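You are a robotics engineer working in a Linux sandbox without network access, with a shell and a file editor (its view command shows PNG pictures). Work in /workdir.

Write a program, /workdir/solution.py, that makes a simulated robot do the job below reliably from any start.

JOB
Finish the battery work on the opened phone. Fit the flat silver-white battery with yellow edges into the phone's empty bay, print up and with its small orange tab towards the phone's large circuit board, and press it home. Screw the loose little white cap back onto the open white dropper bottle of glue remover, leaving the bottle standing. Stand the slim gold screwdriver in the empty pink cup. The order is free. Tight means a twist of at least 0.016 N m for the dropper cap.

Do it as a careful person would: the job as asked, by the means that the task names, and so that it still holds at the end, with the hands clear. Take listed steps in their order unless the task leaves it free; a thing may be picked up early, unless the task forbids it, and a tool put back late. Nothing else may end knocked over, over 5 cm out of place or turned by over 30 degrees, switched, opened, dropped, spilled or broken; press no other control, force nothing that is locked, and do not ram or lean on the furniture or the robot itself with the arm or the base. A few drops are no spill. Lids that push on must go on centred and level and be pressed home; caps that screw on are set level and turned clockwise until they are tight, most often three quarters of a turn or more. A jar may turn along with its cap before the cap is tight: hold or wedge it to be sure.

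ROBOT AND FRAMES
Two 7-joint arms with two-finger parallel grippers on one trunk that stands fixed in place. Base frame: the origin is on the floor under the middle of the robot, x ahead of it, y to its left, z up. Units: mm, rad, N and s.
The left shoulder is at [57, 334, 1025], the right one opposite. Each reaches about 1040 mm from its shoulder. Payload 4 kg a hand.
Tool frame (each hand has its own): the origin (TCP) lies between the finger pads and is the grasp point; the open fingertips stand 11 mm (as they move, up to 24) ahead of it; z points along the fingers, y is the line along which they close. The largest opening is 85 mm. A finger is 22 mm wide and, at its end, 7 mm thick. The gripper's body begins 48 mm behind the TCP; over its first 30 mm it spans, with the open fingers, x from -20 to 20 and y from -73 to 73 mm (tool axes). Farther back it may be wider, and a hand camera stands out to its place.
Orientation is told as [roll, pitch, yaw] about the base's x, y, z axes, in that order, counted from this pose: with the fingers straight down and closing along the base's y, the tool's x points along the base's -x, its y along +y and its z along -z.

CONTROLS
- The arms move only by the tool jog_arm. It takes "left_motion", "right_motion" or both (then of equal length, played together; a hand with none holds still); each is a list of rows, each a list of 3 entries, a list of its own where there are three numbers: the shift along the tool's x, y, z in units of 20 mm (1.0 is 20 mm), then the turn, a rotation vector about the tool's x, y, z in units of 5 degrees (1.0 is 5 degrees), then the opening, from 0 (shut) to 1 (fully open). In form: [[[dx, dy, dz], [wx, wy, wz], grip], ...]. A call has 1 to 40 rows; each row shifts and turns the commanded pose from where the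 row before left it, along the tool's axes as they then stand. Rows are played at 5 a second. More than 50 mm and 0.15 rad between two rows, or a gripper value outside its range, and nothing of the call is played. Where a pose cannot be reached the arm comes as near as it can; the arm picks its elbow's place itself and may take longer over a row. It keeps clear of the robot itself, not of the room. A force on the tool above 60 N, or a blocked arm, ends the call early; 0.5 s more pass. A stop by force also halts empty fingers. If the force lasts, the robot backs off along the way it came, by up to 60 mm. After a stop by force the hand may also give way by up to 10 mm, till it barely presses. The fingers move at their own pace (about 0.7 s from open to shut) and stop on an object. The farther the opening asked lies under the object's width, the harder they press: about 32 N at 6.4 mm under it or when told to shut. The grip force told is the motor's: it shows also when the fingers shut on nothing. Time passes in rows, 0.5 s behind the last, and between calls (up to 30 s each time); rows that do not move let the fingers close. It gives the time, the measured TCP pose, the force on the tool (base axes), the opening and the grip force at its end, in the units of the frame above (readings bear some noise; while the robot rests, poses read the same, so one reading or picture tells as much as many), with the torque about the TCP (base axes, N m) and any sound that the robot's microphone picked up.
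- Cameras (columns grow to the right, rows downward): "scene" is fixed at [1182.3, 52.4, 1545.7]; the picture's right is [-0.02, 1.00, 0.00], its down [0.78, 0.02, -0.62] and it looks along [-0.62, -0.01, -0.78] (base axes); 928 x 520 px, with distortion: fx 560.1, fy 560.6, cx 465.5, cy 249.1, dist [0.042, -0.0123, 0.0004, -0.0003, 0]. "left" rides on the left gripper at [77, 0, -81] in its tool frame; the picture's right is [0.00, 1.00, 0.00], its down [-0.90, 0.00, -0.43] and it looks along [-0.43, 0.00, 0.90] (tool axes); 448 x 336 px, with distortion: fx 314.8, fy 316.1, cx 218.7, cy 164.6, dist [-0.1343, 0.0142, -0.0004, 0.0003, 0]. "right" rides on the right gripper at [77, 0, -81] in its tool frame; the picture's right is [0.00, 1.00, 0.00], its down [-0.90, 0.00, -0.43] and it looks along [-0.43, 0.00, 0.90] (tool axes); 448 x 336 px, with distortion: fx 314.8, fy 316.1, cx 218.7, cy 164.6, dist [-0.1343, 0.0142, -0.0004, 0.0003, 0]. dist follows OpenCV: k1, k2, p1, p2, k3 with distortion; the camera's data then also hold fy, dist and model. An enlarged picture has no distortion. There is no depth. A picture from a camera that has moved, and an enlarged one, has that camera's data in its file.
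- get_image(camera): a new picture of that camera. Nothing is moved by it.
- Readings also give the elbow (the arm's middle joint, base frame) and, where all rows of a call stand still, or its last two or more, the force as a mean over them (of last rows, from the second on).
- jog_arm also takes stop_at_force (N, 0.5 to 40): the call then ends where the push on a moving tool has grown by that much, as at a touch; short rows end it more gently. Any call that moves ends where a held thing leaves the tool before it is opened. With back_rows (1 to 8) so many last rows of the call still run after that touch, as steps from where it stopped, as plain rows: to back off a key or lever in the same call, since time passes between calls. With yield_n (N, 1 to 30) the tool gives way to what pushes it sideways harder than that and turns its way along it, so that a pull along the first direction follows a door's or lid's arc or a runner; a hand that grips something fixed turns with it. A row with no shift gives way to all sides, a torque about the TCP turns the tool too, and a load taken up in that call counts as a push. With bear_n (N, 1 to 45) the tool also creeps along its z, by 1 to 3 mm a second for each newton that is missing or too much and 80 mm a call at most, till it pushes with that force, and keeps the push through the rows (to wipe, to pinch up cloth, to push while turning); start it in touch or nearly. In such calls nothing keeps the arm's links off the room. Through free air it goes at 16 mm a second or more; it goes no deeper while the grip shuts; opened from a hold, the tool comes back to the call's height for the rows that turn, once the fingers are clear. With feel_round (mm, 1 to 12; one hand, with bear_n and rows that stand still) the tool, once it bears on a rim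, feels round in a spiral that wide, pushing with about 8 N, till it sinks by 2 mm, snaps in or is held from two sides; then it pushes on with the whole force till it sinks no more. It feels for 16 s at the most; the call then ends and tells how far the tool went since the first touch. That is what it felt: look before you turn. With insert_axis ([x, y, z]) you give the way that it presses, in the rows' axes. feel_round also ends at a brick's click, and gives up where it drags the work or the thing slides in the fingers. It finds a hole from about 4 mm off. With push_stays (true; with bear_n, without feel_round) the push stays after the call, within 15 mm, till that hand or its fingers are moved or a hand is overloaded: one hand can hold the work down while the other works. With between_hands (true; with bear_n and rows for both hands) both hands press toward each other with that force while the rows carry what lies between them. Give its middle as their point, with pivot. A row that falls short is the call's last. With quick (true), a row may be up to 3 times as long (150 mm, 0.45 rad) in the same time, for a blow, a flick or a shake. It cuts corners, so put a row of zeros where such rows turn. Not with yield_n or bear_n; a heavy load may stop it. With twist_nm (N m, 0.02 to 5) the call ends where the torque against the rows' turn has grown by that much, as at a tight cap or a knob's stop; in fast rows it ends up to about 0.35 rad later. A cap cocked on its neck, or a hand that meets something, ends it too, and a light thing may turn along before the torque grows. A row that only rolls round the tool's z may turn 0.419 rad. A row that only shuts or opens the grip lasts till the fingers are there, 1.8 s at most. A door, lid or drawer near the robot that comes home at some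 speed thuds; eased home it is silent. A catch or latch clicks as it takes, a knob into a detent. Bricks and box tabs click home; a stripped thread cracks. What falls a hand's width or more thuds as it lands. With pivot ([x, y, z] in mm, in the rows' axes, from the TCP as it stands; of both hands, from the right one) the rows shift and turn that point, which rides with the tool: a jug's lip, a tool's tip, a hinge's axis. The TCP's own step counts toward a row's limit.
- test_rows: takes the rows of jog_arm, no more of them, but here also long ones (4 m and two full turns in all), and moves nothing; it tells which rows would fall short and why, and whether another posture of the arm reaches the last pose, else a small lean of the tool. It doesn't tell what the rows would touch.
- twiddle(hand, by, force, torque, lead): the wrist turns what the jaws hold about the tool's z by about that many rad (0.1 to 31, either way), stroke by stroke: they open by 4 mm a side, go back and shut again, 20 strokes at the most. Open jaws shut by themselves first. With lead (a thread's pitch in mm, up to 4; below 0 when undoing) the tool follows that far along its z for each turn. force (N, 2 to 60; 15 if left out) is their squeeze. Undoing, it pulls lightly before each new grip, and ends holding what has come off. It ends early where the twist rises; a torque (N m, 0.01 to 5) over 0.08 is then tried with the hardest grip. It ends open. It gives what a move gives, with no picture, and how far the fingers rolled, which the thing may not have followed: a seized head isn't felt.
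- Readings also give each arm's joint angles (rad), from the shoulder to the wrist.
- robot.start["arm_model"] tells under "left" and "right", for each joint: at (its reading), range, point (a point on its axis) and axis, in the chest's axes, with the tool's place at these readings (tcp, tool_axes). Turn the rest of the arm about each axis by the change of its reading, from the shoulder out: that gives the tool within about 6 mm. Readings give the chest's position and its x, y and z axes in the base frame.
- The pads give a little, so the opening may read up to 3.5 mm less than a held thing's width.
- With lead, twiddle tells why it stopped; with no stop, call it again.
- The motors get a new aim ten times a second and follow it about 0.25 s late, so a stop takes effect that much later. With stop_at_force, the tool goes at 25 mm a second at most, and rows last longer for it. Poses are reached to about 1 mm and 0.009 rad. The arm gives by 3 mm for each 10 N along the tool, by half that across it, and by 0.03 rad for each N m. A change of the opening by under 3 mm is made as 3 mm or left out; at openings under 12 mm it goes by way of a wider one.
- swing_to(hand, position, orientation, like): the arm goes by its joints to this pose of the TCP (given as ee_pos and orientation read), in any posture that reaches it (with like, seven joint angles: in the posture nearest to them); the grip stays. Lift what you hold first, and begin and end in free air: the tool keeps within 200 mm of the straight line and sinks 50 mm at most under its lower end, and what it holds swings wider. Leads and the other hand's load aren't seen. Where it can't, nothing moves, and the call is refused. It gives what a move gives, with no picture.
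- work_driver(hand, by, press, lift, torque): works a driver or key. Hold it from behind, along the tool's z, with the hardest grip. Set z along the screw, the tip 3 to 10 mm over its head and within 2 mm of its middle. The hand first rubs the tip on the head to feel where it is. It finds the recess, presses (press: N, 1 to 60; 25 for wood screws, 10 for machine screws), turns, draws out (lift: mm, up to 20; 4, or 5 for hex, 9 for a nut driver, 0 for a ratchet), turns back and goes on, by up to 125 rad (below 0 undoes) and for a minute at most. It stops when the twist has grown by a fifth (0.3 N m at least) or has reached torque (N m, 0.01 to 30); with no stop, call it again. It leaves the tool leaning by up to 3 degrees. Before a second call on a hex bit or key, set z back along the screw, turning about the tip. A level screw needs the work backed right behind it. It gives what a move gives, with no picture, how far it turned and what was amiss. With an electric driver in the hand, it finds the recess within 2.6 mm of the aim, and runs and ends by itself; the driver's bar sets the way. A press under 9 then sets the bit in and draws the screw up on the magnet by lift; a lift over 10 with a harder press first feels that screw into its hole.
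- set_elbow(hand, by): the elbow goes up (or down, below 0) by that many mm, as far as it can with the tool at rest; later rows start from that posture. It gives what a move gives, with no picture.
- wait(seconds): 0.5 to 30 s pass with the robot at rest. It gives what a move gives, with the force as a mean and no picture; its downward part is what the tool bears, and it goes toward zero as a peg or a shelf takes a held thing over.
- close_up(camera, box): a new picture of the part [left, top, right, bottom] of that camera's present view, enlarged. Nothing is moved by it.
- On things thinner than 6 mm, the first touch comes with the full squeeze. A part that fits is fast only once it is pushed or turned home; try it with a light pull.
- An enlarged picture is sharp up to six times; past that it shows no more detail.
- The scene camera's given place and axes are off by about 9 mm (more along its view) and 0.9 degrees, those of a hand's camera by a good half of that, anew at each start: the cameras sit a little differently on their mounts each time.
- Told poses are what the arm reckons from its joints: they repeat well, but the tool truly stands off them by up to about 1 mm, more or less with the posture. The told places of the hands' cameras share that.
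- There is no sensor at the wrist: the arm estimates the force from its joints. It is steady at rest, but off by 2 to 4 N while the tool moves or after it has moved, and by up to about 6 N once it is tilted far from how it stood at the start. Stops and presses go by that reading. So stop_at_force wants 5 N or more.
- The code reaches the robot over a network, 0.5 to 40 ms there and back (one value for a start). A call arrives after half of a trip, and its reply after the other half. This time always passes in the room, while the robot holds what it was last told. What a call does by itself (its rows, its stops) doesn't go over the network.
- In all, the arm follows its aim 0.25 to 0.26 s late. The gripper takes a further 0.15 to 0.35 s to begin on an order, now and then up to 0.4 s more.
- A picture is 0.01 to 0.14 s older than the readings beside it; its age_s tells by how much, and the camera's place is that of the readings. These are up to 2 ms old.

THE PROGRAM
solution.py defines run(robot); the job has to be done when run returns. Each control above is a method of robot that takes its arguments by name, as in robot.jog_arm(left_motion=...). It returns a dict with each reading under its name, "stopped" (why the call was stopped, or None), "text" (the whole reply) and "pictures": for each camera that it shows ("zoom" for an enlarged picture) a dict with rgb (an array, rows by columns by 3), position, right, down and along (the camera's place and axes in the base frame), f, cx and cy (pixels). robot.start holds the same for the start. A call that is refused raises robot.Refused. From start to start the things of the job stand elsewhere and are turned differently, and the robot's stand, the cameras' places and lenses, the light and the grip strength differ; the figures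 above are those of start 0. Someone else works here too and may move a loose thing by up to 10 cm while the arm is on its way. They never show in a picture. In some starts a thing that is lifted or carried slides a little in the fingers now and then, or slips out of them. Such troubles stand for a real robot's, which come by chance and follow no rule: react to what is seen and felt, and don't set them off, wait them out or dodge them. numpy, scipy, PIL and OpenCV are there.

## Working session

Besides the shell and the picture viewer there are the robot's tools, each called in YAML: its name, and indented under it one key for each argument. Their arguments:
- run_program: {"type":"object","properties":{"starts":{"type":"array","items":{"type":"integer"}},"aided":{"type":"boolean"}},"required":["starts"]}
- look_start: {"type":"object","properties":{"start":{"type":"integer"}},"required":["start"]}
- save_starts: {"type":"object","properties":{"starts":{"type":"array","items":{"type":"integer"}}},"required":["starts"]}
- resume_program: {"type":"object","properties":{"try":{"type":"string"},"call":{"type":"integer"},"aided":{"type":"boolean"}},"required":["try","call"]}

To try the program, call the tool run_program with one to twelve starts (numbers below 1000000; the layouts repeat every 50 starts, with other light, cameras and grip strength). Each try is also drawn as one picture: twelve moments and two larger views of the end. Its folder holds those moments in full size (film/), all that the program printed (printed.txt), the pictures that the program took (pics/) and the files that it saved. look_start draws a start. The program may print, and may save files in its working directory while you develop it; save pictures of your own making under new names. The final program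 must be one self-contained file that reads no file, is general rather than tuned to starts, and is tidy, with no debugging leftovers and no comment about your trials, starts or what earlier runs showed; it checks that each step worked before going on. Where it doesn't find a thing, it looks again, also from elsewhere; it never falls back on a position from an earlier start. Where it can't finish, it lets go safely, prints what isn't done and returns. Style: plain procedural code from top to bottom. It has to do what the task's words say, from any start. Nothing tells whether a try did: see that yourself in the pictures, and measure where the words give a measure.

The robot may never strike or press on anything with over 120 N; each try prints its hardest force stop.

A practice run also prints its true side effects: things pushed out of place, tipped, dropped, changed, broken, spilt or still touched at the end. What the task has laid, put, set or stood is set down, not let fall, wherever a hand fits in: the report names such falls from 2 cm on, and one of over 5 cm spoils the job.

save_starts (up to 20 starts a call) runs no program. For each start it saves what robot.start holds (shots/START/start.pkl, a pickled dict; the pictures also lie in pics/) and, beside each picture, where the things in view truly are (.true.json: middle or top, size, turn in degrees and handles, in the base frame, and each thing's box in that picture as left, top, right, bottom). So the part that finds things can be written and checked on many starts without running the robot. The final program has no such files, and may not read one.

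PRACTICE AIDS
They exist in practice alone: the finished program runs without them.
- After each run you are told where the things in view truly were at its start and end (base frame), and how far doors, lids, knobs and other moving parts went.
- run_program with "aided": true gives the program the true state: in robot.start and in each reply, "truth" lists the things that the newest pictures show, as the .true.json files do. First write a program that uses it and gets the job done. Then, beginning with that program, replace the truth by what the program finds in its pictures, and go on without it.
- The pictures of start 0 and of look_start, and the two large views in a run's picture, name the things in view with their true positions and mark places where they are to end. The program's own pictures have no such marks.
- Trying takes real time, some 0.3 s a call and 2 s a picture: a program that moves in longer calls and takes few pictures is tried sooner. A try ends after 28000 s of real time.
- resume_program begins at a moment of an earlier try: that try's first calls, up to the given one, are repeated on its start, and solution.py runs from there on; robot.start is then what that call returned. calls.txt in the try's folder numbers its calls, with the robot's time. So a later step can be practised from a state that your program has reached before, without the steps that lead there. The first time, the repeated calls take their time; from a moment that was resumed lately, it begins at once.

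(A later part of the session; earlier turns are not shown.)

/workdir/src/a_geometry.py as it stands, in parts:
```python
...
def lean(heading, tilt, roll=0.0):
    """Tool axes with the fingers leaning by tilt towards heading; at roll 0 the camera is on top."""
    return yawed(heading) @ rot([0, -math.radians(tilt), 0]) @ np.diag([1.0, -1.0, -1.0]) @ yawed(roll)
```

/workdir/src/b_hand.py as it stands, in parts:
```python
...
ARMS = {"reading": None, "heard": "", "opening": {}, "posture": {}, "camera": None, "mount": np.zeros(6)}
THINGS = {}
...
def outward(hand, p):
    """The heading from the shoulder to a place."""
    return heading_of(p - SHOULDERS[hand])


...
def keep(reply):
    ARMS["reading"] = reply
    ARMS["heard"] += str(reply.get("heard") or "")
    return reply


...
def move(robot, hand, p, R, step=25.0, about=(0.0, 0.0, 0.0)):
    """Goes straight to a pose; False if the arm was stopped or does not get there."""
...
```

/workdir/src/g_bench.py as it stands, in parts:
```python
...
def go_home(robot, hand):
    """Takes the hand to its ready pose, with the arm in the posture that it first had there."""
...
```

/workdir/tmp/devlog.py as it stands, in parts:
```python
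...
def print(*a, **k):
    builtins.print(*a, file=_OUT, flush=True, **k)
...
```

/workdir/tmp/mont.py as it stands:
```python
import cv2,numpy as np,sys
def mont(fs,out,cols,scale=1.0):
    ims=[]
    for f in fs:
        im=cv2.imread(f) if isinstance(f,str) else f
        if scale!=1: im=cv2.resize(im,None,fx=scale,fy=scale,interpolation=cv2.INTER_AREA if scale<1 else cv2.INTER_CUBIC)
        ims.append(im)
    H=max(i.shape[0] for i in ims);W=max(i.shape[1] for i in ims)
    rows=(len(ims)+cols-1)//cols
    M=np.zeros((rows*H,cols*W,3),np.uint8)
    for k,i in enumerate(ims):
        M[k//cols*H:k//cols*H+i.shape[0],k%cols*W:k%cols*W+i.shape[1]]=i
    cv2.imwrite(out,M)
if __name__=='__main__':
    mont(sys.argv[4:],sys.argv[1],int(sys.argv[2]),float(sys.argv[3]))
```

```bash
cd /workdir; cat src/f_mount.py src/h_battery.py src/j_driver.py; cat tmp/mk.sh tmp/devlog.py tmp/b.sh tmp/t_capdrop.py
```

```text
# ---------------------------------------------------------------- the hand camera's true place

def matched_spots(views, middle):
    """Rays to spots of the bench that show in several views, and which views show each spot."""
    pixels = [project(view, plan_grid(middle, 170, 0.6)).astype(np.float32) for view in views]
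    plans = [sample(view["rgb"].mean(2), uv) for view, uv in zip(views, pixels)]
    usable = [cv2.erode(in_sight(view, uv).astype(np.uint8), np.ones((25, 25), np.uint8)) for view, uv in zip(views, pixels)]
    patch, reach = 11, 30
    edge = patch + reach
    corners = cv2.goodFeaturesToTrack(plans[0][edge:-edge, edge:-edge], 150, 0.02, 10, blockSize=7,
                                      mask=usable[0][edge:-edge, edge:-edge])[:, 0].astype(int) + edge
    rays = np.tile(UP, (len(corners), len(views), 1))
    seen = np.zeros((len(corners), len(views)))
    for k, (x, y) in enumerate(corners):
        template = plans[0][y - patch:y + patch + 1, x - patch:x + patch + 1]
        for i, view in enumerate(views):
            match = cv2.matchTemplate(plans[i][y - edge:y + edge + 1, x - edge:x + edge + 1], template, cv2.TM_CCOEFF_NORMED)
            _, best, _, (a, b) = cv2.minMaxLoc(match)
            if best < 0.85 or min(a, b) == 0 or max(a, b) == 2 * reach or not usable[i][y + b - reach, x + a - reach]:
                continue
            fine = [(low - high) / (2 * (low + high - 2 * best) - 1e-9) if i else 0.0
                    for low, high in (match[b, [a - 1, a + 1]], match[[b - 1, b + 1], a])]
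            spot = np.array([[[x + a - reach + fine[0], y + b - reach + fine[1]]]])
            rays[k, i], seen[k, i] = camera_rays(view, sample(pixels[i], spot))[0], 1.0
    return rays[seen.sum(1) >= 3], seen[seen.sum(1) >= 3]


def fingers_as_seen(views):
    """Where the open fingers' TCP shows in the camera's axes, or None if they can't be made out."""
    camera = ARMS["camera"]
    views = [dict(camera, rgb=view["rgb"]) for view in views]
    _, p, R = max((scan(views[0], KINDS["fingers"], z * UP, 18, [np.eye(3)])[0] for z in range(-15, 16, 2)),
                  key=lambda found: found[0])
    p, _, score = fit(views, KINDS["fingers"], p, R, [5, 5, 5, 1, 1, 1], 2.5)
    return (p - camera["position"]) @ camera["axes"] if score > 0.4 else None


def fit_mount(views, middle):
    """Finds how the hand camera truly sits on its mount, so that its views of the bench and of the fingers agree."""
    rays, seen = matched_spots(views, middle)
    fingers = fingers_as_seen(views)
    axes, places = (np.array([view[key] for view in views]) for key in ("axes", "position"))

    def misses(x, weights):
        wobble = x[6:].reshape(-1, 6)
        eyes = places + axes @ x[3:6] + wobble[:, 3:]
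        directions = np.einsum("nij,knj->kni", axes @ rot(wobble[:, :3]) @ rot(x[:3]), rays)
        across = np.eye(3) - directions[..., None] * directions[..., None, :]
        weighted = across * weights[..., None, None]
        spots = np.linalg.solve(weighted.sum(1) + 1e-9 * np.eye(3), np.einsum("knij,nj->ki", weighted, eyes)[..., None])
        sights = spots[:, None, :, 0] - eyes
        return np.einsum("knij,knj->kni", across, sights) / np.linalg.norm(sights, axis=-1, keepdims=True) * views[0]["lens"][0, 0]

    def errors(x):
        camera = remounted(ARMS["camera"], x[:6])
        off_fingers = np.zeros(3) if fingers is None else camera["position"] + camera["axes"] @ fingers
        return np.r_[(misses(x, weights) * np.sqrt(weights)[..., None]).ravel() / 0.3, off_fingers / 0.15, x / slack]

    slack = np.r_[[0.01] * 3, [4.0, 4.0, 8.0], ([0.0007] * 3 + [0.3] * 3) * len(views)]
    x, weights = np.zeros(len(slack)), seen
    for scale in (8, 4, 2, 1, 0.6, 0.5, 0.5):
        x = bettered(errors, x, slack)
        for _ in range(3):
            weights = seen / (1 + (np.linalg.norm(misses(x, weights), axis=-1) / scale) ** 2) ** 2
    return x[:6]



# ---------------------------------------------------------------- the battery

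SEAT = np.array([-1.45, 0.0, 5.5])
BATTERY_OPENING = 70.0
BOARDS = dict(KINDS["phone"], edges=board_edges, grain=2.0, spacing=8.0)


def seat(lift=0.0):
    """The battery's pose when it is home in the phone, or that much above."""
    p, R = THINGS["phone"]
    return p + R @ (SEAT + lift * UP), R


def seat_offset():
    """How far the battery lies beside its seat, and by how many degrees it is turned against it."""
    (p, R), (q, Q) = seat(), THINGS["battery"]
    return norm((R.T @ (q - p))[:2]), abs(heading_of(R.T @ Q[:, 0]))


def see_phone(robot, p):
    """Finds the phone near a place by its boards, and in the same picture the battery if that is close by."""
    face(robot, p, 210, 0, 40)
    view = look(robot, p, 200)
    *phone, score = best_fit(view, BOARDS, resting("phone", p), 40, LYING_FLAT)
    if score < 0.65:
        return False
    THINGS["phone"] = tuple(phone)
    *battery, score = best_fit(view, KINDS["battery"], THINGS["battery"][0], 4, [THINGS["battery"][1]])
    if score > KINDS["battery"]["sure"] and seat_offset()[0] < 40:
        THINGS["battery"] = tuple(battery)
    return True


def battery_grip(p, R, tilt, depth, opening):
    """The tool's pose with the finger heels across the middle of a battery, `depth` under its label."""
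    turn = R @ lean(0, tilt)
    return p + R @ [1.5, 0, -depth] - turn @ finger_heel(opening), turn


def reach_for_battery(robot, opening, depth):
    """Looks at the battery once more and lowers the fingers until they touch, at about that depth under its label.

    Gives the hand's tilt and the depth of the touch, or None.
    """
    choices = [[battery_grip(*THINGS["battery"], tilt, depth, opening), battery_grip(*seat(), tilt, -50, opening)]
               for tilt in (36, 33, 30, *range(39, 70, 3))]
    way = roomiest("left", choices, opening, obstacles("phone"), 6)
    if way is None:
        return None
    p, R = THINGS["battery"]
    tilt = slope_of(-R.T @ way[0][1])
    travel(robot, "left", *battery_grip(p + R @ [-15, 0, 0], R, tilt, -55, opening))
    if not still_there(robot, "battery"):
        return None
    p, R = THINGS["battery"]
    ARMS["opening"]["left"] = opening
    if not (move(robot, "left", *battery_grip(p, R, tilt, -30, opening)) and
            settle(robot, "left", *battery_grip(p, R, tilt, depth - 7, opening))):
        return None
    return tilt, depth + feel(robot, "left", -R[:, 2], 7)


def pick_battery(robot):
    """Takes the battery by its long edges; gives its pose in the hand, or None."""
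    touch = reach_for_battery(robot, BATTERY_OPENING, BATTERY_THICKNESS)
    if touch is None or touch[1] < 1.5:
        return None
    (p, R), (tilt, depth) = THINGS["battery"], touch
    settle(robot, "left", *battery_grip(p, R, tilt, min(depth - 0.6, 6), BATTERY_WIDTH))
    set_fingers(robot, "left", 52)
    place, _ = in_hand("left", p, R)
    return (place * [1, 0, 1], lean(0, tilt).T) if abs(width("left") - BATTERY_WIDTH) < 3 else None


def lay_battery(robot, held):
    """Carries the held battery over the bay, lines it up there by sight and lets it down; False if that fails."""
    start, over = tool_pose("left"), carrying_to(*seat(13), held)
    lifted = at_height(start[0], max(over[0][2], start[0][2] + 8)), start[1]
    if not (move(robot, "left", *lifted, 8) and travel(robot, "left", *over, 12) and holding("left")):
        return False
    view = look(robot, seat(8)[0] + 35 * seat()[1][:, 0], 100)
    *phone, phone_score = fit([view], dict(BOARDS, hidden=0.6), *THINGS["phone"], (2, 2, 0.2, 0.1, 0.1, 0.5), 3.0)
    p, R = carried("left", held)
    *battery, battery_score = best_fit(view, dict(KINDS["battery"], hidden=0.6, slack=(3, 1, 0.3, 0.3, 0.5, 0.7)), p, 8, [R])
    if phone_score < 0.55 or battery_score < 0.6:
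        return False
    THINGS["phone"], held = tuple(phone), in_hand("left", *battery)
    if not (settle(robot, "left", *carrying_to(*seat(8), held), within=0.3) and holding("left")):
        return False
    feel(robot, "left", -seat()[1][:, 2], 3.5)
    return True


def carry_battery(robot):
    """Moves the battery from where it lies into the bay, or else back."""
    held = pick_battery(robot)
    if held:
        picked_at = tool_pose("left")
        if not lay_battery(robot, held):
            put_back(robot, "left", *picked_at)
        THINGS["battery"] = carried("left", held)


def slide_battery(robot):
    """Draws a battery that lies askew over the bay into it, with both fingers on its label."""
    touch = reach_for_battery(robot, 42.0, 0.0)
    if touch and touch[1] < 4:
        press = 4 * press_way("left", 0.3)
        shift(robot, "left", press, 4, 1)
        (p, R), (q, Q) = seat(), THINGS["battery"]
        held = in_hand("left", q, Q)
        follow(robot, "left", poses_between(tool_pose("left"), carrying_to(p + 1.5 * unit(p - q), R, held), 1.5, 1.0))
        shift(robot, "left", -press, 4, 1)
        THINGS["battery"] = carried("left", held)


def press_battery(robot):
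    """Presses on the battery's middle with the closed fingers, harder and harder until it snaps home."""
    touch = reach_for_battery(robot, 0.0, 0.0)
    way = tool_pose("left")[1].T @ unit(press_way("left", 0.1))
    for force in (10, 16, 22, 28, 34, 40) if touch and touch[1] < 4 else ():
        if not follow(robot, "left", [], 10, bear_n=force, insert_axis=way.tolist(), push_stays=True) or "snap" in ARMS["heard"]:
            break


def fit_battery(robot):
    """Brings the battery into the bay and presses it home; after each step a new look tells what is left to do."""
    ARMS["heard"], step = "", None
    for _ in range(14):
        if not (locate(robot, "battery") and
                (any(see_phone(robot, THINGS[name][0]) for name in ("phone", "battery") if name in THINGS) or locate(robot, "phone"))):
            return False
        beside, turned = seat_offset()
        if beside < 5 and turned < 5 and "snap" in ARMS["heard"]:
            return True
        if beside < 2.5 and turned < 3 and step is not press_battery:
            step = press_battery
        elif beside < 14 and turned < 20 and step is not slide_battery:
            step = slide_battery
        else:
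            step = carry_battery
        step(robot)
        back_off(robot, "left")
    return False


# ---------------------------------------------------------------- the screwdriver
# The right hand carries it while the left hand's camera watches from the side.

DRIVER_OPENING = 17.0
CUP_FLOOR = 4.5
# Grips, the best first: how far behind the middle, and the hand's lean across and along the screwdriver.
DRIVER_GRIPS = sorted(itertools.product((50, 40, 30, 20, 10, 0), range(-21, 22, 3), (4, 0, 8, -4, 12, -8, -12, 18, 24)),
                      key=lambda grip: abs(grip[1]) - grip[0] / 3 + abs(grip[2] - 4) / 6)


def driver_grips():
    """For each grip the tool's poses with the finger ends astride the lying screwdriver, and drawn back from there."""
    p, R = THINGS["driver"]
    axis = unit(flat(R[:, 2]))
    rolls = [roll for roll in (0, 180) if -100 < wrapped(heading_of(axis) + roll - outward("right", p)) < 165]
    for (behind, across, along), roll in itertools.product(DRIVER_GRIPS, rolls):
        turn = rot(math.radians(across) * axis) @ lean(heading_of(axis), along)
        yield [(p - behind * R[:, 2] - turn @ [-along / 3, 0, finger_end(10) - 4 + back], turn @ yawed(roll)) for back in (0, 70)]


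def pick_driver(robot, p, R):
    """Takes the screwdriver at a grip's pose, with the finger ends on the bench; gives its pose in the hand, or None."""
    if not settle(robot, "right", p - 11 * R[:, 2], R, 12) or feel(robot, "right", R[:, 2], 11) < -6:
        return None
    shift(robot, "right", -2 * UP, rest=0)
    set_fingers(robot, "right", 0)
    place, turn = in_hand("right", *THINGS["driver"])
    return (place * [1, 0, 1], turn) if 5 < width("right") < 14 else None


def ways_into_cup(held):
    """The tool's poses with the held screwdriver upright over the cup and leaning in it, the deepest first."""
    cup, axis = THINGS["cup"][0], held[1][:, 2]
    tip, upright = held[0] + DRIVER_TIP * axis, 90 - math.degrees(math.asin(axis[2]))
    for short, slope, aside in itertools.product((3, 10, 17, 24, 31), (25, 15, 8), (0, 15, -15, 30)):
        over, R = (lean(outward("right", cup) + aside, upright - by, 180 * (axis[0] > 0)) for by in (8, slope))
        yield [(cup + (CUP[-1][1] + 16) * UP - over @ tip, over), (cup + (CUP_FLOOR + short) * UP + 27 * flat(R @ axis) - R @ tip, R)]


def stand_driver(robot, held):
    """Lifts the held screwdriver, turns its tip down and lets it into the cup; False if that fails."""
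    way = roomiest("right", ways_into_cup(held), 30, obstacles(), 4)
    if not (way and shift(robot, "right", (CUP[-1][1] + 12) * UP, 20, 0) and
            travel(robot, "right", *way[0], 20, held[0] + DRIVER_TIP * held[1][:, 2]) and holding("right")):
        return False
    p, R = carried("right", held)
    seen = sight(robot, dict(KINDS["driver"], sure=0.45, slack=(6, 1.5, 6, 8, 8, 0.1)), p, [R], 6)
    way = still_there(robot, "cup") and roomiest("right", ways_into_cup(in_hand("right", *seen) if seen else held), 30, obstacles(), 4)
    if not (way and follow(robot, "right", poses_through([tool_pose("right"), *way], step=12))):
        return False
    set_fingers(robot, "right", 30)
    shift(robot, "right", -50 * way[1][1][:, 2])
    return True


def driver_in_cup(robot):
    """Whether the screwdriver is seen standing in the cup, which stands upright."""
    leans = [yawed(heading) @ rot([0, math.radians(180 + slope), 0]) for heading in range(0, 360, 10) for slope in (20, 30)]
    for aside in (0, -25):
        face(robot, THINGS["cup"][0] + 55 * UP, 250, aside, 45)
        view = look(robot, THINGS["cup"][0] + 55 * UP, 130)
        p, _, cup_score = best_fit(view, KINDS["cup"], THINGS["cup"][0], 15, UPRIGHT)
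        _, _, score = best_fit(view, dict(KINDS["driver"], slack=(3, 3, 2, 5, 5, 0.1)), p + 52 * UP, 16, leans)
        if cup_score > KINDS["cup"]["sure"] and score > 0.45:
            return True
    return False


def put_driver_away(robot):
    """Stands the screwdriver in the cup, starting over whenever a step goes wrong.

    The hand may hide the things from the last look on its way; if they are then found anew, it goes on without.
    """
    hidden = False
    for _ in range(8):
        way = locate(robot, "cup") and locate(robot, "driver") and roomiest("right", driver_grips(), DRIVER_OPENING, obstacles(), 3)
        if not way:
            return False
        (p, R), before = way[0], THINGS["driver"][0]
        face(robot, (THINGS["cup"][0] + before) / 2 + 40 * UP, 400, -28, 60)
        ARMS["opening"]["right"] = DRIVER_OPENING
        arrived = travel(robot, "right", *way[1])
        hidden = not (hidden or still_there(robot, "driver") and still_there(robot, "cup"))
        held = arrived and not hidden and pick_driver(robot, p + flat(THINGS["driver"][0] - before), R)
        picked_at = tool_pose("right")
        if held and not stand_driver(robot, held):
            put_back(robot, "right", *picked_at)
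        back_off(robot, "right")
        go_home(robot, "right")
        if held and driver_in_cup(robot):
            return True
    return False
#!/bin/bash
cd /workdir; cat src/[a-k]_*.py $1 tmp/devlog.py > solution.py; python -m pyflakes solution.py 2>/dev/null | grep -v redefinition; python -c "import ast;ast.parse(open('solution.py').read())"


# ---- development hooks (never part of the final file)
import builtins, pickle, traceback, time
_OUT = open('out.txt', 'w')
def print(*a, **k):
    builtins.print(*a, file=_OUT, flush=True, **k)
np.set_printoptions(precision=2, suppress=True, linewidth=200)
DEV = {'log': [], 'stack': [], 'seen': {}, 'o': None, 'quiet': 0}
NAMES = {'phone battery': 'battery', 'opened phone': 'phone', 'dropper cap': 'cap', 'glue remover bottle': 'bottle', 'precision screwdriver': 'driver', 'pen cup': 'cup'}
def _clock(): return (ARMS['reading'] or {}).get('clock')
def _ind(): return '  ' * len(DEV['stack'])
def _truth(r):
    for t in r.get('truth') or []:
        if t['name'] == 'opened phone' and DEV['o'] is None: DEV['o'] = np.array(t['centre']) - [851, -37, 772]
    for t in r.get('truth') or []:
        if t['name'] in NAMES and not (t['name'] == 'dropper cap' and t['centre'][0] - DEV['o'][0] > 985):
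            n = NAMES[t['name']]; old = DEV.setdefault('told', {}).get(n)
            if old is None or norm(np.subtract(old['centre'], t['centre'])) > 2.5 or abs(old['tilt'] - t['tilt']) > 3:
                print(_ind() + 'TRUTH', n, t['centre'], t['yaw'], t['tilt'], 't', _clock()); DEV['told'][n] = t
            DEV['seen'][n] = t
def C(n): return np.array(DEV['seen'][n]['centre'], float)
class Spy:
    def __init__(s, robot):
        s.r = robot; s.start = robot.start; s.Refused = robot.Refused; s.n = 0; _truth(robot.start)
    def __getattr__(s, name):
        def call(**k):
            s.n += 1; DEV['calls'] = s.n
            r = getattr(s.r, name)(**k); _truth(r)
            if r.get('heard'): print(_ind() + 'HEARD', r['heard'], r.get('clock'))
            if r.get('stopped') and 'as much as was asked' not in r['stopped']: print(_ind() + 'STOPPED:', r['stopped'][:100], r.get('clock'))
            return r
        return call
def _fmt(v):
    if hasattr(v, 'Refused'): return ''
    if isinstance(v, dict): return ''
    if isinstance(v, np.ndarray):
        if v.shape == (3, 3): return 'E' + str(Rotation.from_matrix(v).as_euler('xyz', degrees=True).round(1))
        return str(v.round(2)) if v.size < 8 else '..'
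    if isinstance(v, (tuple, list)): return '(' + ' '.join(_fmt(a) for a in v[:6]) + ')'
    if isinstance(v, (float, np.floating)): return '%.2f' % v
    return str(v)
def _trace(name, args=True, enter=False, only_false=False):
    f = globals()[name]
    def g(*a, **k):
        label = name + ' ' + (' '.join(x for x in map(_fmt, a[:args] if args is not True else a) if x) if args else '')
        if enter: print(_ind() + '>', label, 't', _clock(), 'call', DEV.get('calls'))
        DEV['stack'].append(name + ''.join(':' + x for x in a[1:2] if isinstance(x, str)))
        try: r = f(*a, **k)
        finally: DEV['stack'].pop()
        if not (only_false and r): print(_ind() + label, '->', _fmt(r), 't', _clock())
        return r
    globals()[name] = g
_look = look
def look(robot, at=None, size=None):
    v = _look(robot, at, size)
    DEV['log'].append(dict(tag='/'.join(DEV['stack']), at=at, size=size, view=dict(v, rgb=v['rgb'].astype(np.uint8), free=v['free'].astype(np.uint8)), seen=dict(DEV['seen']), pose=tool_pose('left'), right=tool_pose('right'), width=width('left'), o=DEV['o'], things=dict(THINGS), clock=_clock(), fits=[], call=DEV['calls']))
    return v
def _kind(kind): return kind['edges'].__name__[:-6]
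_fit = fit
def fit(views, kind, p, R, slack, reach):
    r = _fit(views, kind, p, R, slack, reach); n = _kind(kind)
    if DEV['log']: DEV['log'][-1]['fits'].append((n, len(views), p, R, slack, reach, r))
    if not DEV['quiet']: print(_ind() + 'fit', n, len(views), _fmt(r), '#%d' % (len(DEV['log']) - 1))
    return r
_best = best_fit
def best_fit(view, kind, p, spread, turns):
    slack = {k: v for k, v in kind.items() if k not in ('edges', 'channel', 'turns')}
    DEV['quiet'] = 1; r = _best(view, kind, p, spread, turns); DEV['quiet'] = 0
    if DEV['log']: DEV['log'][-1].setdefault('best', []).append((_kind(kind), p, spread, turns if len(turns) < 3 else None, slack, r))
    print(_ind() + ('tile' if spread > 40 else 'best'), _kind(kind), _fmt(r), '#%d' % (len(DEV['log']) - 1))
    return r
_feel = feel
def feel(robot, hand, way, gap):
    p = tool_pose(hand)[0]; r = _feel(robot, hand, way, gap)
    print(_ind() + 'feel %.1f' % r, bool(ARMS['reading']['stopped']), 'went', (tool_pose(hand)[0] - p).round(1), 'heel', tool_point(hand, finger_heel(width(hand))).round(1), 'F', ARMS['reading'][hand + '_ft_force'])
    return r
_move = move
def move(robot, hand, p, R, *a, **k):
    r = _move(robot, hand, p, R, *a, **k)
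    if not r: print(_ind() + 'MOVE FAILED', hand, _fmt((p, R)), 'at', _fmt(tool_pose(hand)), np.array(ARMS['reading'][hand + '_joint angles']))
    return r
_set_fingers = set_fingers
def set_fingers(robot, hand, opening):
    r = _set_fingers(robot, hand, opening)
    if holding(hand) and 'screw_cap' not in DEV['stack']: print(_ind() + 'width', width(hand), 'tool', _fmt(tool_pose(hand)), 'low %.1f' % (hand_points(width(hand)) @ tool_pose(hand)[1].T + tool_pose(hand)[0])[:, 2].min(), 'N', ARMS['reading'][hand + '_finger_force'], ARMS['reading'][hand + '_ft_force'])
    return r
for _n in ('face', 'travel', 'settle'): _trace(_n, 2, only_false=True)
_trace('roomiest', 1, only_false=True)
for _n in ('locate',): _trace(_n, 2, enter=True)
for _n in ('confirm', 'still_there', 'fit_mount'): _trace(_n, 2)
for _n in list(globals()):
    if callable(globals()[_n]) and _n.startswith(('pick_', 'lay_', 'press_b', 'screw_', 'stand_', 'set_cap', 'fit_battery', 'close_bottle', 'slide_', 'tighten', 'carry_b', 'right_cap', 'survey', 'put_')): _trace(_n, 0, enter=True)
    elif callable(globals()[_n]) and _n.endswith(('_is_home', '_is_down', '_in_cup', 'seat_offset', 'cap_height', 'see_phone')): _trace(_n, 0)
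_run = run
def run(robot):
    t0 = time.time()
    try: _run(Spy(robot))
    except Exception:
        print(traceback.format_exc()); builtins.print(traceback.format_exc()[-600:])
    finally:
        print('END', _clock(), 'calls', DEV.get('calls'), 'pics', len(DEV['log']), 'real', round(time.time() - t0))
        for n, t in DEV['seen'].items(): print('  ', n, t['centre'], t['yaw'], t['tilt'])
        pickle.dump(DEV['log'], open('log.pkl', 'wb'))
#!/bin/bash
# very brief view of runs
for r in "$@"; do echo "=== $r"; cat /workdir/runs/$r/out.txt | grep -v -E "^ *(tile|> |confirm .* True|fit (fingers|mat)|fit_mount|locate .* True|still_there .* True|see_phone.* True|screw_stroke|best|survey)" | grep -v "t None" | sed -E 's/ +/ /g; s/\[ /[/g; s/-0\. /0 /g; s/\.0([], ])/\1/g; s/TRUTH/T/' | cut -c1-${W:-125}; done


# ---- test harness: lets go on purpose during carries, to exercise the recovery
import random
class Dropper:
    def __init__(s, robot):
        s.r = robot; s.start = robot.start; s.Refused = robot.Refused; s.left = None
    def __getattr__(s, name): return getattr(s.r, name)
    def jog_arm(s, **k):
        key = [a for a in k if a.endswith('_motion')][0]; rows = k[key]
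        for i, row in enumerate(rows if s.left is not None else []):
            s.left -= 20 * norm(row[0])
            if s.left < 0:
                s.left = None; w = (width(key[:-7]) + 9) / 85; still = [[0, 0, 0], [0, 0, 0]]
                i = max(0, i - 2)
                tail = (rows[i:i + 4] + [still + [0]] * 4)[:4]
                s.r.jog_arm(**{key: rows[:i] + [r[:2] + [w] for r in tail] + [still + [w]] * 2})
                r = s.r.jog_arm(**{key: [still + [rows[0][2]]] * 5})
                print('DROPPED at', r[key[:-7] + '_ee_pos'])
                return dict(r, stopped='dropped')
        return s.r.jog_arm(**k)


def run(robot):
    robot = Dropper(robot); keep(robot.start); survey(robot)
    for gap in (45, 30, 14, 9, 6, 4):
        if not (locate(robot, "bottle") and locate(robot, "cap")): break
        grip = pick_cap(robot); foot, tilt = grip
        THINGS.pop('cap'); R = stroke_ends(tilt)[0][1]
        ARMS['x'] = shift(robot, "left", 47 * UP, 12, 1)
        travel(robot, 'left', THINGS['bottle'][0] + yawed(heading_of(R[:, 2]) + random.uniform(-30, 30)) @ [-gap, 0, 47] - R @ foot, R, 15)
        set_fingers(robot, 'left', 24); back_off(robot, 'left'); look(robot)
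        print('DROP', gap, C('cap') - C('bottle'), DEV['seen']['cap'], DEV['seen']['bottle']['tilt'])
        if DEV['seen']['cap']['tilt'] > 10:
            for aside, tilt in SIDES:
                face(robot, C('cap'), 200, aside, tilt); look(robot, C('cap'), 50)
            look(robot, C('cap') + [20, 20, 0], 137)
            print(DEV['seen']['cap'])
            break
```

```bash
cd /workdir; ls; ls tmp | head -100; cat tmp/c9.py; python - <<'E'
import pickle,glob
f=sorted(glob.glob('shots/*/start.pkl'))[0]
s=pickle.load(open(f,'rb'))
for j in s['arm_model']['left']['joints'] if 'joints' in s['arm_model']['left'] else s['arm_model']['left']: print(j)
E
grep -h "MOVE FAILED left" runs/*/out.txt | tail -8
```

```text
pics
runs
shots
solution.py
src
start0
tmp
b.sh
base.py
c1.py
c2.py
c3.py
c4.py
c5.py
c6.py
c7.py
c8.py
c9.py
cal.py
capl.py
collect.py
devlog.py
dropper.py
e1.py
e10.py
e11.py
e12.py
e13.py
e14.py
e15.py
e16.py
e2.py
e3.py
e4.py
e5.py
e6.py
e7.py
e8.py
e9.py
ed.py
m1.png
m2.png
m3.py
m4.py
meas.py
meas2.py
mk.sh
mont.py
o.sh
off.py
p1.py
p2.py
p3.py
p4.py
p5.py
quiet.py
show.py
show2.py
src_ctx3
src_ctx4
src_ctx5
t1.py
t2.py
t3.py
t_body.py
t_capdrop.py
t_drop.py
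t_drv.py
t_hold.py
t_lay.py
t_loc.py
t_mat.py
vis.py
from off import *
LY=dict(KINDS['cap'],edges=lambda eye,up,spacing: turned_edges([(r,z-6) for r,z in CAP],eye,up,spacing,True),turns=ON_ITS_SIDE[::3],slack=(3,3,0.3,8,0.5,0.1))
ims=[]
for name,L in logs('030_*'):
    for l in L[-4:]:
        c=np.array(l['seen']['cap']['centre'],float); c[2]+=0.3
        t=time.time(); sp=10 if l['size']==50 else 63
        p,R,s=best_fit(l['view'],LY,at_height(l['at'],c[2]),sp,LY['turns'])
        t=time.time()-t
        s2=best_fit(l['view'],KINDS['cap'],at_height(l['at'],c[2]-6.6),sp,UPRIGHT)[2]
        print(name,p-c,round(heading_of(R[:,2])),'%.2f upright %.2f  %.1fs'%(s,s2,t))
        ims.append(draw(l['view'],LY,p,R))
mont(ims,'/workdir/tmp/m1.png',4,0.7)
at
range
point
axis
slides
tcp
tool_axes
        MOVE FAILED left ([836.02 -33.71 803.72] E[-179.9  -38.6   -8.9]) at ([836.9 -34.1 804.5] E[-179.8  -38.7   -8.8]) [ 0.88  1.66  1.94  0.85  1.21 -1.11 -3.06]
        MOVE FAILED left ([819.98 -89.97 858.47] E[180.  -60.  -56.4]) at ([817.4 -94.8 860. ] E[179.5 -59.1 -52.6]) [-0.08  1.57 -1.49  1.04 -1.55 -0.48  3.06]
          MOVE FAILED left ([898.65  -4.79 856.06] E[180.  -60.  -49.6]) at ([895.6 -16.9 854.7] E[179.6 -57.5 -41.7]) [-0.09  1.58 -1.52  0.87 -1.52 -0.53  3.05]
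          MOVE FAILED left ([897.52   5.98 849.25] E[180.  -60.  -48.7]) at ([894.9  -3.  849.5] E[179.6 -57.7 -41.9]) [-0.12  1.58 -1.51  0.9  -1.54 -0.51  3.07]
        MOVE FAILED left ([833.18 -88.84 853.73] E[180. -60. -56.]) at ([829.2 -94.1 856.1] E[-179.9  -58.6  -51.8]) [-0.06  1.57 -1.5   1.   -1.54 -0.49  3.07]
  MOVE FAILED left ([789.04 232.59 781.43] E[180.  -50.   -7.6]) at ([792.9 232.6 792.5] E[179.4 -50.9  -7.1]) [-0.37  1.22 -0.89  1.64 -0.7  -0.67  1.31]
        MOVE FAILED left ([833.26 -88.8  853.63] E[180. -60. -56.]) at ([830.  -93.8 856. ] E[179.9 -58.7 -51.6]) [-0.06  1.59 -1.53  0.99 -1.52 -0.5   3.08]
        MOVE FAILED left ([896.86 -41.77 853.7 ] E[180.  -60.  -51.2]) at ([894.3 -55.5 851.1] E[179.3 -57.3 -42. ]) [-0.01  1.58 -1.52  0.79 -1.53 -0.53  3.06]
```

```bash
cd /workdir; python - <<'E'
import pickle,glob,numpy as np
f=sorted(glob.glob('shots/*/start.pkl'))[0]
s=pickle.load(open(f,'rb'))
m=s['arm_model']['left']
for k in m: print(k, np.round(m[k],2).tolist())
E
cat tmp/off.py; cat tmp/ed.py; head -c 1500 runs/030_start*/calls.txt | head -30
```

```text
at [-0.65, 0.52, -1.54, 1.55, 0.52, 1.57, 2.25]
range [[-3.05, 3.05], [-2.2, 2.2], [-3.05, 3.05], [0.03, 2.53], [-3.05, 3.05], [-2.04, 2.04], [-3.05, 3.05]]
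point [[60.0, 330.0, -128.4], [56.8, 334.3, 0.0], [136.1, 402.1, 182.8], [214.9, 461.3, 368.8], [341.4, 295.5, 371.9], [407.8, 212.9, 371.9], [408.0, 212.7, 204.5]]
axis [[0.0, 0.0, -1.0], [-0.6, 0.8, 0.0], [0.4, 0.3, 0.87], [0.68, 0.55, -0.49], [0.63, -0.78, 0.0], [0.78, 0.63, 0.0], [0.0, -0.0, -1.0]]
import pickle,sys,glob,time
sys.path.insert(0,'/workdir/tmp')
from mont import mont
for f in sorted(glob.glob('/workdir/src/[a-g]_*.py')): exec(open(f).read())
np.set_printoptions(precision=2, suppress=True, linewidth=200)
def conv(v):
    v=dict(v,rgb=v['rgb'].astype(np.float32),free=v['free'].astype(np.float32))
    if 'lens' not in v:
        K=np.array([[v['focal'][0],0,v['middle'][0]],[0,v['focal'][1],v['middle'][1]],[0,0,1]])
        v['lens']=K; v['rgb']=cv2.undistort(v['rgb'],K,v['dist']); v['free']=cv2.undistort(v['free'],K,v['dist'])
    return v
def logs(pat):
    for d in sorted(sum([glob.glob('/workdir/runs/'+g) for g in pat.split(',')],[])):
        L=pickle.load(open(d+'/log.pkl','rb'))
        for l in L: l['view']=conv(l['view'])
        yield d.split('/')[-1],L
def V(L,tag): return [l['view'] for l in L if l['tag']==tag]
def draw(view,kind,p,R,scale=1):
    im=cv2.resize(view['rgb'][...,::-1].astype(np.uint8),None,fx=scale,fy=scale,interpolation=cv2.INTER_CUBIC)
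    e=edges_of(kind,view,p,R,kind['spacing']/1.5); u,n=edges_in_picture(view,e,p,R)
    for a,b,s in zip((u+0.5)*scale-0.5,n,e[:,9]):
        cv2.line(im,tuple((a*16).astype(int)),tuple(((a+b*3)*16).astype(int)),(0,0,255) if s else (0,200,0),1,cv2.LINE_AA,4)
    return im
def euler(R): return Rotation.from_matrix(R).as_euler('xyz',degrees=True)
def sub(path, old, new):
    path = '/workdir/src/' + path if '/' not in path else path
    s = open(path).read()
    assert old in s, (path, old)
    open(path, 'w').write(s.replace(old, new, 1))
==> runs/030_start10/calls.txt <==
1 0.1 s get_image
2 0.1 s get_image
3 3.1 s swing_to
4 10.0 s swing_to
5 13.4 s jog_arm
6 13.4 s get_image
7 15.2 s jog_arm
8 15.2 s get_image
9 18.1 s jog_arm
10 18.2 s get_image
11 19.9 s jog_arm
12 20.0 s get_image
13 22.5 s jog_arm
14 22.6 s get_image
15 25.2 s jog_arm
16 25.2 s get_image
17 27.8 s jog_arm
18 27.9 s get_image
19 30.9 s jog_arm
20 30.9 s close_up
21 32.7 s jog_arm
22 32.8 s close_up
23 35.2 s jog_arm
24 35.3 s close_up
25 36.7 s jog_arm
26 36.8 s close_up
27 38.6 s jog_arm
28 38.6 s close_up
29 40.9 s jog_armTraceback (most recent call last):
  File "<stdin>", line 5, in <module>
    return _wrapfunc(a, 'round', decimals=decimals, out=out)
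    return _wrapit(obj, method, *args, **kwds)
    result = getattr(arr, method)(*args, **kwds)
numpy._core._exceptions._UFuncOutputCastingError: Cannot cast ufunc 'multiply' output from dtype('float64') to dtype('bool') with casting rule 'same_kind'
```

```bash
cd /workdir; cat > tmp/t_roll.py <<'E'

def run(robot):
    keep(robot.start)
    THINGS['mat'] = np.array([851., -24, 762.5]), np.eye(3)
    go_home(robot, "right"); go_home(robot, "left")
    for x, y, tilt in ((770, 200, 20), (850, 200, 30), (830, 100, 30)):
        for sign in (1, -1):
            p = np.array([x, y, 860.])
            move(robot, 'left', p, lean(outward('left', p), 45))
            move(robot, 'left', p, lean(outward('left', p), tilt))
            print(x, y, tilt, np.array(ARMS['reading']['left_joint angles']))
            if x == 770:
                r = robot.test_rows(left_motion=[[[0, 0, 0], [0, 0, sign * 2.0], 1.0]] * 30)
                print({k: v for k, v in r.items() if k != 'pictures'})
            for roll in range(30, 300, 30):
                ok = move(robot, 'left', p, lean(outward('left', p), tilt, sign * roll))
                print('  ', sign * roll, ok, np.array(ARMS['reading']['left_joint angles']))
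                if not ok: break
            for back in range(roll - 60, -1, -60):
                move(robot, 'left', p, lean(outward('left', p), tilt, sign * back))
            go_home(robot, 'left')
E
tmp/mk.sh tmp/t_roll.py
```

```text
(no output)
```

run_program:
  starts: [1]
  aided: true

```text
start 1: the program ran to its end; ended at 242 s after 114 calls; force stops 0; side effects: none; picture: runs/031_start1/film.png
truly, at the start (base frame, mm): opened phone middle [851.0, -37.0, 772.0], turned -99.0 degrees; glue remover bottle middle [864.0, 225.0, 779.0], turned 62.0 degrees; precision screwdriver middle [775.0, -153.0, 767.0], turned 0.0 degrees; cup top [825.0, -160.0, 767.0], turned -90.0 degrees; temperature down key middle [793.0, -273.0, 868.0], slid to -0.0 (shut 0.0, open 2.0); temperature up key middle [783.0, -295.0, 868.0], slid to -0.0 (shut 0.0, open 2.0); air flow dial middle [783.0, -282.0, 834.0], turned to 120.0 degrees (shut 0.0, open 240.0); hot air handpiece middle [780.0, -389.0, 854.0], turned -108.0 degrees; pen cup middle [825.0, -160.0, 793.0], turned -90.0 degrees; charging port board middle [782.0, -26.0, 768.0], turned -99.0 degrees; glue wad middle [831.0, -194.0, 763.0], turned -91.0 degrees; near clamp screw middle [786.0, 293.0, 772.0], turned to -0.0 degrees (shut -3240.0, open 3240.0); hot air station middle [838.0, -351.0, 843.0], turned -114.0 degrees; volume key middle [858.0, -100.0, 764.0], turned -90.0 degrees; dropper cap middle [790.0, 200.0, 770.0], turned -90.0 degrees; earthing lead middle [744.0, -350.0, 701.0]
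truly, at the end (base frame, mm): opened phone middle [851.0, -37.0, 772.0], turned -99.0 degrees; glue remover bottle middle [864.0, 225.0, 779.0], turned 62.0 degrees; precision screwdriver middle [775.0, -153.0, 767.0], turned 0.0 degrees; cup top [825.0, -160.0, 767.0], turned -90.0 degrees; warm preset key middle [770.0, -324.0, 868.0], slid to -0.0 (shut 0.0, open 2.0); hot air handpiece middle [780.0, -389.0, 854.0], turned -108.0 degrees; dropper cap middle [790.0, 200.0, 770.0], turned -90.0 degrees; near clamp screw middle [786.0, 293.0, 772.0], turned to -0.0 degrees (shut -3240.0, open 3240.0); temperature up key middle [783.0, -295.0, 868.0], slid to -0.0 (shut 0.0, open 2.0); station power switch middle [768.0, -323.0, 829.0], turned to 12.0 degrees (shut -12.0, open 12.0); phone battery middle [817.0, 85.0, 765.0], turned -90.0 degrees; air flow dial middle [783.0, -282.0, 834.0], turned to 120.0 degrees (shut 0.0, open 240.0); near holder jaw middle [834.0, 299.0, 776.0], slid to 0.0 (shut -18.0, open 18.0); charging port board middle [782.0, -26.0, 768.0], turned -99.0 degrees; hot air station middle [838.0, -351.0, 843.0], turned -114.0 degrees; board holder middle [868.0, 315.0, 770.0], turned -83.0 degrees
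truly, parts that move: temperature down key slides from 0 (shut) to 2 (open) mm: -0 at the start, -0 to -0 on the way, -0 at the end; temperature up key slides from 0 (shut) to 2 (open) mm: -0 at the start, -0 to -0 on the way, -0 at the end; air flow dial turns from 0 (shut) to 240 (open) degrees: 120 at the start, 120 to 120 on the way, 120 at the end; near clamp screw turns from -3240 (shut) to 3240 (open) degrees: -0 at the start, -0 to -0 on the way, -0 at the end; near holder jaw slides from -18 (shut) to 18 (open) mm: 0 at the start, 0 to 0 on the way, 0 at the end; far holder jaw slides from -18 (shut) to 18 (open) mm: 0 at the start, 0 to 0 on the way, 0 at the end; far clamp screw turns from -3240 (shut) to 3240 (open) degrees: 0 at the start, 0 to 0 on the way, 0 at the end; warm preset key slides from 0 (shut) to 2 (open) mm: -0 at the start, -0 to -0 on the way, -0 at the end
```

```bash
cd /workdir; cut -c1-900 runs/031_start1/out.txt | grep -v -E "TRUTH|MOVE FAILED"
```

```text
770 200 20 [ 0.23  0.91  0.11  1.11 -0.13  0.78  0.07]
{'stopped': None, 'text': 'left hand would fall short: row 22, 23, 24, 25, 26, 27, 28, 29, 30 (row 22: joint 7 at its end (1 is at the shoulder); short by 0.0 mm and 0.122 rad; another posture of the arm reaches the last pose)', 'left hand would fall short': 'row 22, 23, 24, 25, 26, 27, 28, 29, 30 (row 22: joint 7 at its end (1 is at the shoulder); short by 0.0 mm and 0.122 rad; another posture of the arm reaches the last pose)', 'truth': [{'name': 'opened phone', 'centre': [851.0, -37.0, 772.0], 'size': [75.0, 162.0, 7.0], 'yaw': -99.0, 'tilt': 4, 'foot_top_z': [763.0, 781.0]}, {'name': 'glue remover bottle', 'centre': [864.0, 225.0, 779.0], 'size': [23.0, 23.0, 38.0], 'yaw': 62.0, 'tilt': 0, 'foot_top_z': [760.0, 798.0]}, {'name':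 'precision screwdriver', 'centre': [775.0, -153.0, 767.0], 'size': [12.0, 12.0, 106.0], 'yaw': 0.0, 'tilt': 90, 'foot_top_z': [760.0, 775.0]}, {'name': 'cup'
   30 True [ 0.17  0.91 -0.02  1.09  0.01  0.8   0.52]
   60 True [ 0.12  0.91 -0.13  1.11  0.15  0.77  0.95]
   90 True [ 0.06  0.93 -0.26  1.09  0.29  0.81  1.4 ]
   120 True [ 0.01  0.94 -0.38  1.09  0.42  0.82  1.85]
   150 True [-0.03  0.96 -0.49  1.09  0.55  0.85  2.3 ]
   180 True [-0.07  0.99 -0.6   1.08  0.66  0.88  2.76]
   210 True [-0.24  1.2  -1.2   1.08  1.27  1.15  3.06]
   240 False [-0.26  1.34 -1.52  1.08  1.56  1.35  3.06]
770 200 20 [ 0.23  0.9   0.11  1.11 -0.13  0.78  0.09]
{'stopped': None, 'text': 'left hand would fall short: row 22, 23, 24, 25, 26, 27, 28, 29, 30 (row 22: joint 7 at its end (1 is at the shoulder); short by 2.0 mm and 0.105 rad; another posture of the arm reaches the last pose)', 'left hand would fall short': 'row 22, 23, 24, 25, 26, 27, 28, 29, 30 (row 22: joint 7 at its end (1 is at the shoulder); short by 2.0 mm and 0.105 rad; another posture of the arm reaches the last pose)', 'truth': [{'name': 'opened phone', 'centre': [851.0, -37.0, 772.0], 'size': [75.0, 162.0, 7.0], 'yaw': -99.0, 'tilt': 4, 'foot_top_z': [763.0, 781.0]}, {'name': 'glue remover bottle', 'centre': [864.0, 225.0, 779.0], 'size': [23.0, 23.0, 38.0], 'yaw': 62.0, 'tilt': 0, 'foot_top_z': [760.0, 798.0]}, {'name': 'precision screwdriver', 'centre': [775.0, -153.0, 767.0], 'size': [12.0, 12.0, 106.0], 'yaw': 0.0, 'tilt': 90, 'foot_top_z': [760.0, 775.0]}, {'name': 'cup'
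   -30 True [ 0.28  0.91  0.23  1.11 -0.26  0.8  -0.37]
   -60 True [ 0.33  0.92  0.34  1.11 -0.38  0.82 -0.81]
   -90 True [ 0.39  0.93  0.46  1.12 -0.5   0.83 -1.28]
   -120 True [ 0.43  0.95  0.56  1.12 -0.62  0.87 -1.72]
   -150 True [ 0.48  0.97  0.67  1.13 -0.72  0.9  -2.21]
   -180 True [ 0.5   0.99  0.76  1.11 -0.81  0.95 -2.68]
   -210 True [ 0.63  1.13  1.17  1.13 -1.2   1.14 -3.05]
   -240 False [ 0.69  1.32  1.57  1.14 -1.55  1.39 -3.06]
850 200 30 [ 0.2   1.01  0.11  0.96 -0.15  0.66  0.09]
   30 True [0.16 1.01 0.   0.96 0.01 0.65 0.52]
   60 True [ 0.11  1.01 -0.12  0.96  0.15  0.64  0.96]
   90 True [ 0.07  1.02 -0.23  0.95  0.3   0.67  1.41]
   120 True [ 0.03  1.04 -0.34  0.95  0.45  0.69  1.85]
   150 True [-0.    1.06 -0.45  0.94  0.58  0.72  2.31]
   180 True [-0.05  1.07 -0.56  0.95  0.7   0.73  2.78]
   210 True [-0.21  1.35 -1.39  0.93  1.57  1.12  3.07]
   240 False [-0.21  1.35 -1.39  0.93  1.57  1.12  3.07]
850 200 30 [ 0.21  1.01  0.11  0.96 -0.14  0.66  0.08]
   -30 True [ 0.25  1.01  0.21  0.97 -0.28  0.66 -0.36]
   -60 True [ 0.29  1.02  0.33  0.95 -0.41  0.7  -0.82]
   -90 True [ 0.33  1.02  0.43  0.98 -0.55  0.69 -1.27]
   -120 True [ 0.36  1.04  0.53  0.97 -0.67  0.74 -1.74]
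   -150 True [ 0.4   1.05  0.62  0.98 -0.78  0.76 -2.2 ]
   -180 True [ 0.43  1.07  0.71  0.98 -0.87  0.79 -2.69]
   -210 True [ 0.59  1.3   1.39  0.99 -1.53  1.13 -3.07]
   -240 False [ 0.59  1.3   1.39  0.99 -1.52  1.13 -3.07]
830 100 30 [ 0.34  1.01  0.13  0.95 -0.17  0.66  0.1 ]
   30 True [ 0.29  1.02  0.01  0.94 -0.02  0.66  0.55]
   60 True [ 0.26  1.02 -0.09  0.94  0.13  0.67  0.97]
   90 True [ 0.2   1.03 -0.21  0.94  0.27  0.67  1.43]
   120 True [ 0.17  1.04 -0.32  0.93  0.41  0.7   1.87]
   150 True [ 0.13  1.06 -0.43  0.93  0.55  0.71  2.33]
   180 True [ 0.09  1.07 -0.53  0.94  0.68  0.73  2.79]
   210 True [-0.09  1.37 -1.45  0.91  1.61  1.15  3.07]
   240 False [-0.09  1.37 -1.45  0.91  1.61  1.15  3.07]
830 100 30 [ 0.34  1.02  0.13  0.94 -0.17  0.67  0.1 ]
   -30 True [ 0.38  1.02  0.23  0.94 -0.31  0.68 -0.35]
   -60 True [ 0.43  1.02  0.34  0.96 -0.44  0.68 -0.81]
   -90 True [ 0.46  1.04  0.45  0.94 -0.56  0.73 -1.27]
   -120 True [ 0.49  1.05  0.54  0.96 -0.69  0.73 -1.72]
   -150 True [ 0.53  1.06  0.63  0.96 -0.79  0.77 -2.21]
   -180 True [ 0.56  1.09  0.72  0.95 -0.87  0.81 -2.7 ]
   -210 True [ 0.72  1.31  1.41  0.99 -1.56  1.14 -3.06]
   -240 False [ 0.72  1.31  1.41  0.99 -1.56  1.14 -3.06]
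END 241.6 calls 114 pics 0 real 288
   phone [851.0, -37.0, 772.0] -99.0 4
   bottle [864.0, 225.0, 779.0] 62.0 0
   driver [775.0, -153.0, 767.0] 0.0 90
   cup [825.0, -160.0, 793.0] -90.0 0
   cap [790.0, 200.0, 770.0] -90.0 0
   battery [817.0, 85.0, 765.0] -90.0 0
```

```bash
cd /workdir; python - <<'E'
import json,glob,numpy as np
rows=[]
for d in sorted(glob.glob('shots/*'),key=lambda s:int(s.split('/')[1])):
    T={}
    for f in glob.glob(d+'/**/*.true.json',recursive=True):
        j=json.load(open(f)); j=j if isinstance(j,list) else j.get('things',j.get('truth'))
        for t in j:
            if t['name']=='dropper cap' and 'opened phone' in T and t['centre'][0]>T['opened phone']['centre'][0]+130: continue
            T[t['name']]=t
    if not all(k in T for k in('opened phone','glue remover bottle','dropper cap')): print(d,'missing'); continue
    o=np.array(T['opened phone']['centre'])-[851,-37,772]
    b=np.array(T['glue remover bottle']['centre'])-o; c=np.array(T['dropper cap']['centre'])-o
    print(d[6:],o[:2].round(),'bottle',(b-[851,-24,0])[:2].round(),'cap',(c-[851,-24,0])[:2].round(), end=' | ')
E
```

```text
shots/0 missing
1 [0. 0.] bottle [ 13. 249.] cap [-61. 224.] | 2 [ 50. -50.] bottle [ 43. 224.] cap [-61. 224.] | shots/3 missing
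shots/4 missing
5 [ 0. 50.] bottle [ 43. 214.] cap [-61. 224.] | shots/6 missing
7 [50.  0.] bottle [ 11. 254.] cap [-61. 224.] | 8 [ 0. 50.] bottle [  1. 197.] cap [-61. 224.] | 9 [0. 0.] bottle [-13. 255.] cap [-61. 224.] | 10 [  0. -50.] bottle [ 39. 238.] cap [-61. 224.] | 11 [ 0. 50.] bottle [ -6. 254.] cap [-61. 224.] | shots/12 missing
13 [-50.   0.] bottle [-39. 181.] cap [-61. 224.] | 14 [0. 0.] bottle [ 34. 203.] cap [-61. 224.] | 15 [50.  0.] bottle [-13. 237.] cap [-61. 224.] | 16 [-50. -50.] bottle [-79. 259.] cap [-61. 224.] | 17 [  0. -50.] bottle [-25. 243.] cap [-61. 224.] | 18 [50. 50.] bottle [ -4. 216.] cap [-61. 224.] | 19 [0. 0.] bottle [ 37. 204.] cap [-61. 224.] | shots/20 missing
21 [-50.   0.] bottle [-76. 257.] cap [-61. 224.] | shots/22 missing
23 [0. 0.] bottle [ 37. 194.] cap [-61. 224.] | 24 [0. 0.] bottle [-72. 189.] cap [-61. 224.] | 25 [  0. -50.] bottle [ 34. 249.] cap [-61. 224.] | 26 [-50.   0.] bottle [ 42. 239.] cap [-61. 224.] | 27 [0. 0.] bottle [  4. 258.] cap [-61. 224.] | 28 [0. 0.] bottle [ -9. 222.] cap [-61. 224.] | 29 [ 50. -50.] bottle [ 14. 198.] cap [-61. 224.] | shots/30 missing
shots/31 missing
32 [-50.   0.] bottle [ 19. 224.] cap [-61. 224.] | 33 [0. 0.] bottle [ -9. 232.] cap [-61. 224.] | 34 [50.  0.] bottle [ 36. 227.] cap [-61. 224.] | 35 [  0. -50.] bottle [-89. 278.] cap [-61. 224.] | shots/36 missing
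37 [0. 0.] bottle [-30. 221.] cap [-61. 224.] | shots/38 missing
shots/39 missing
```

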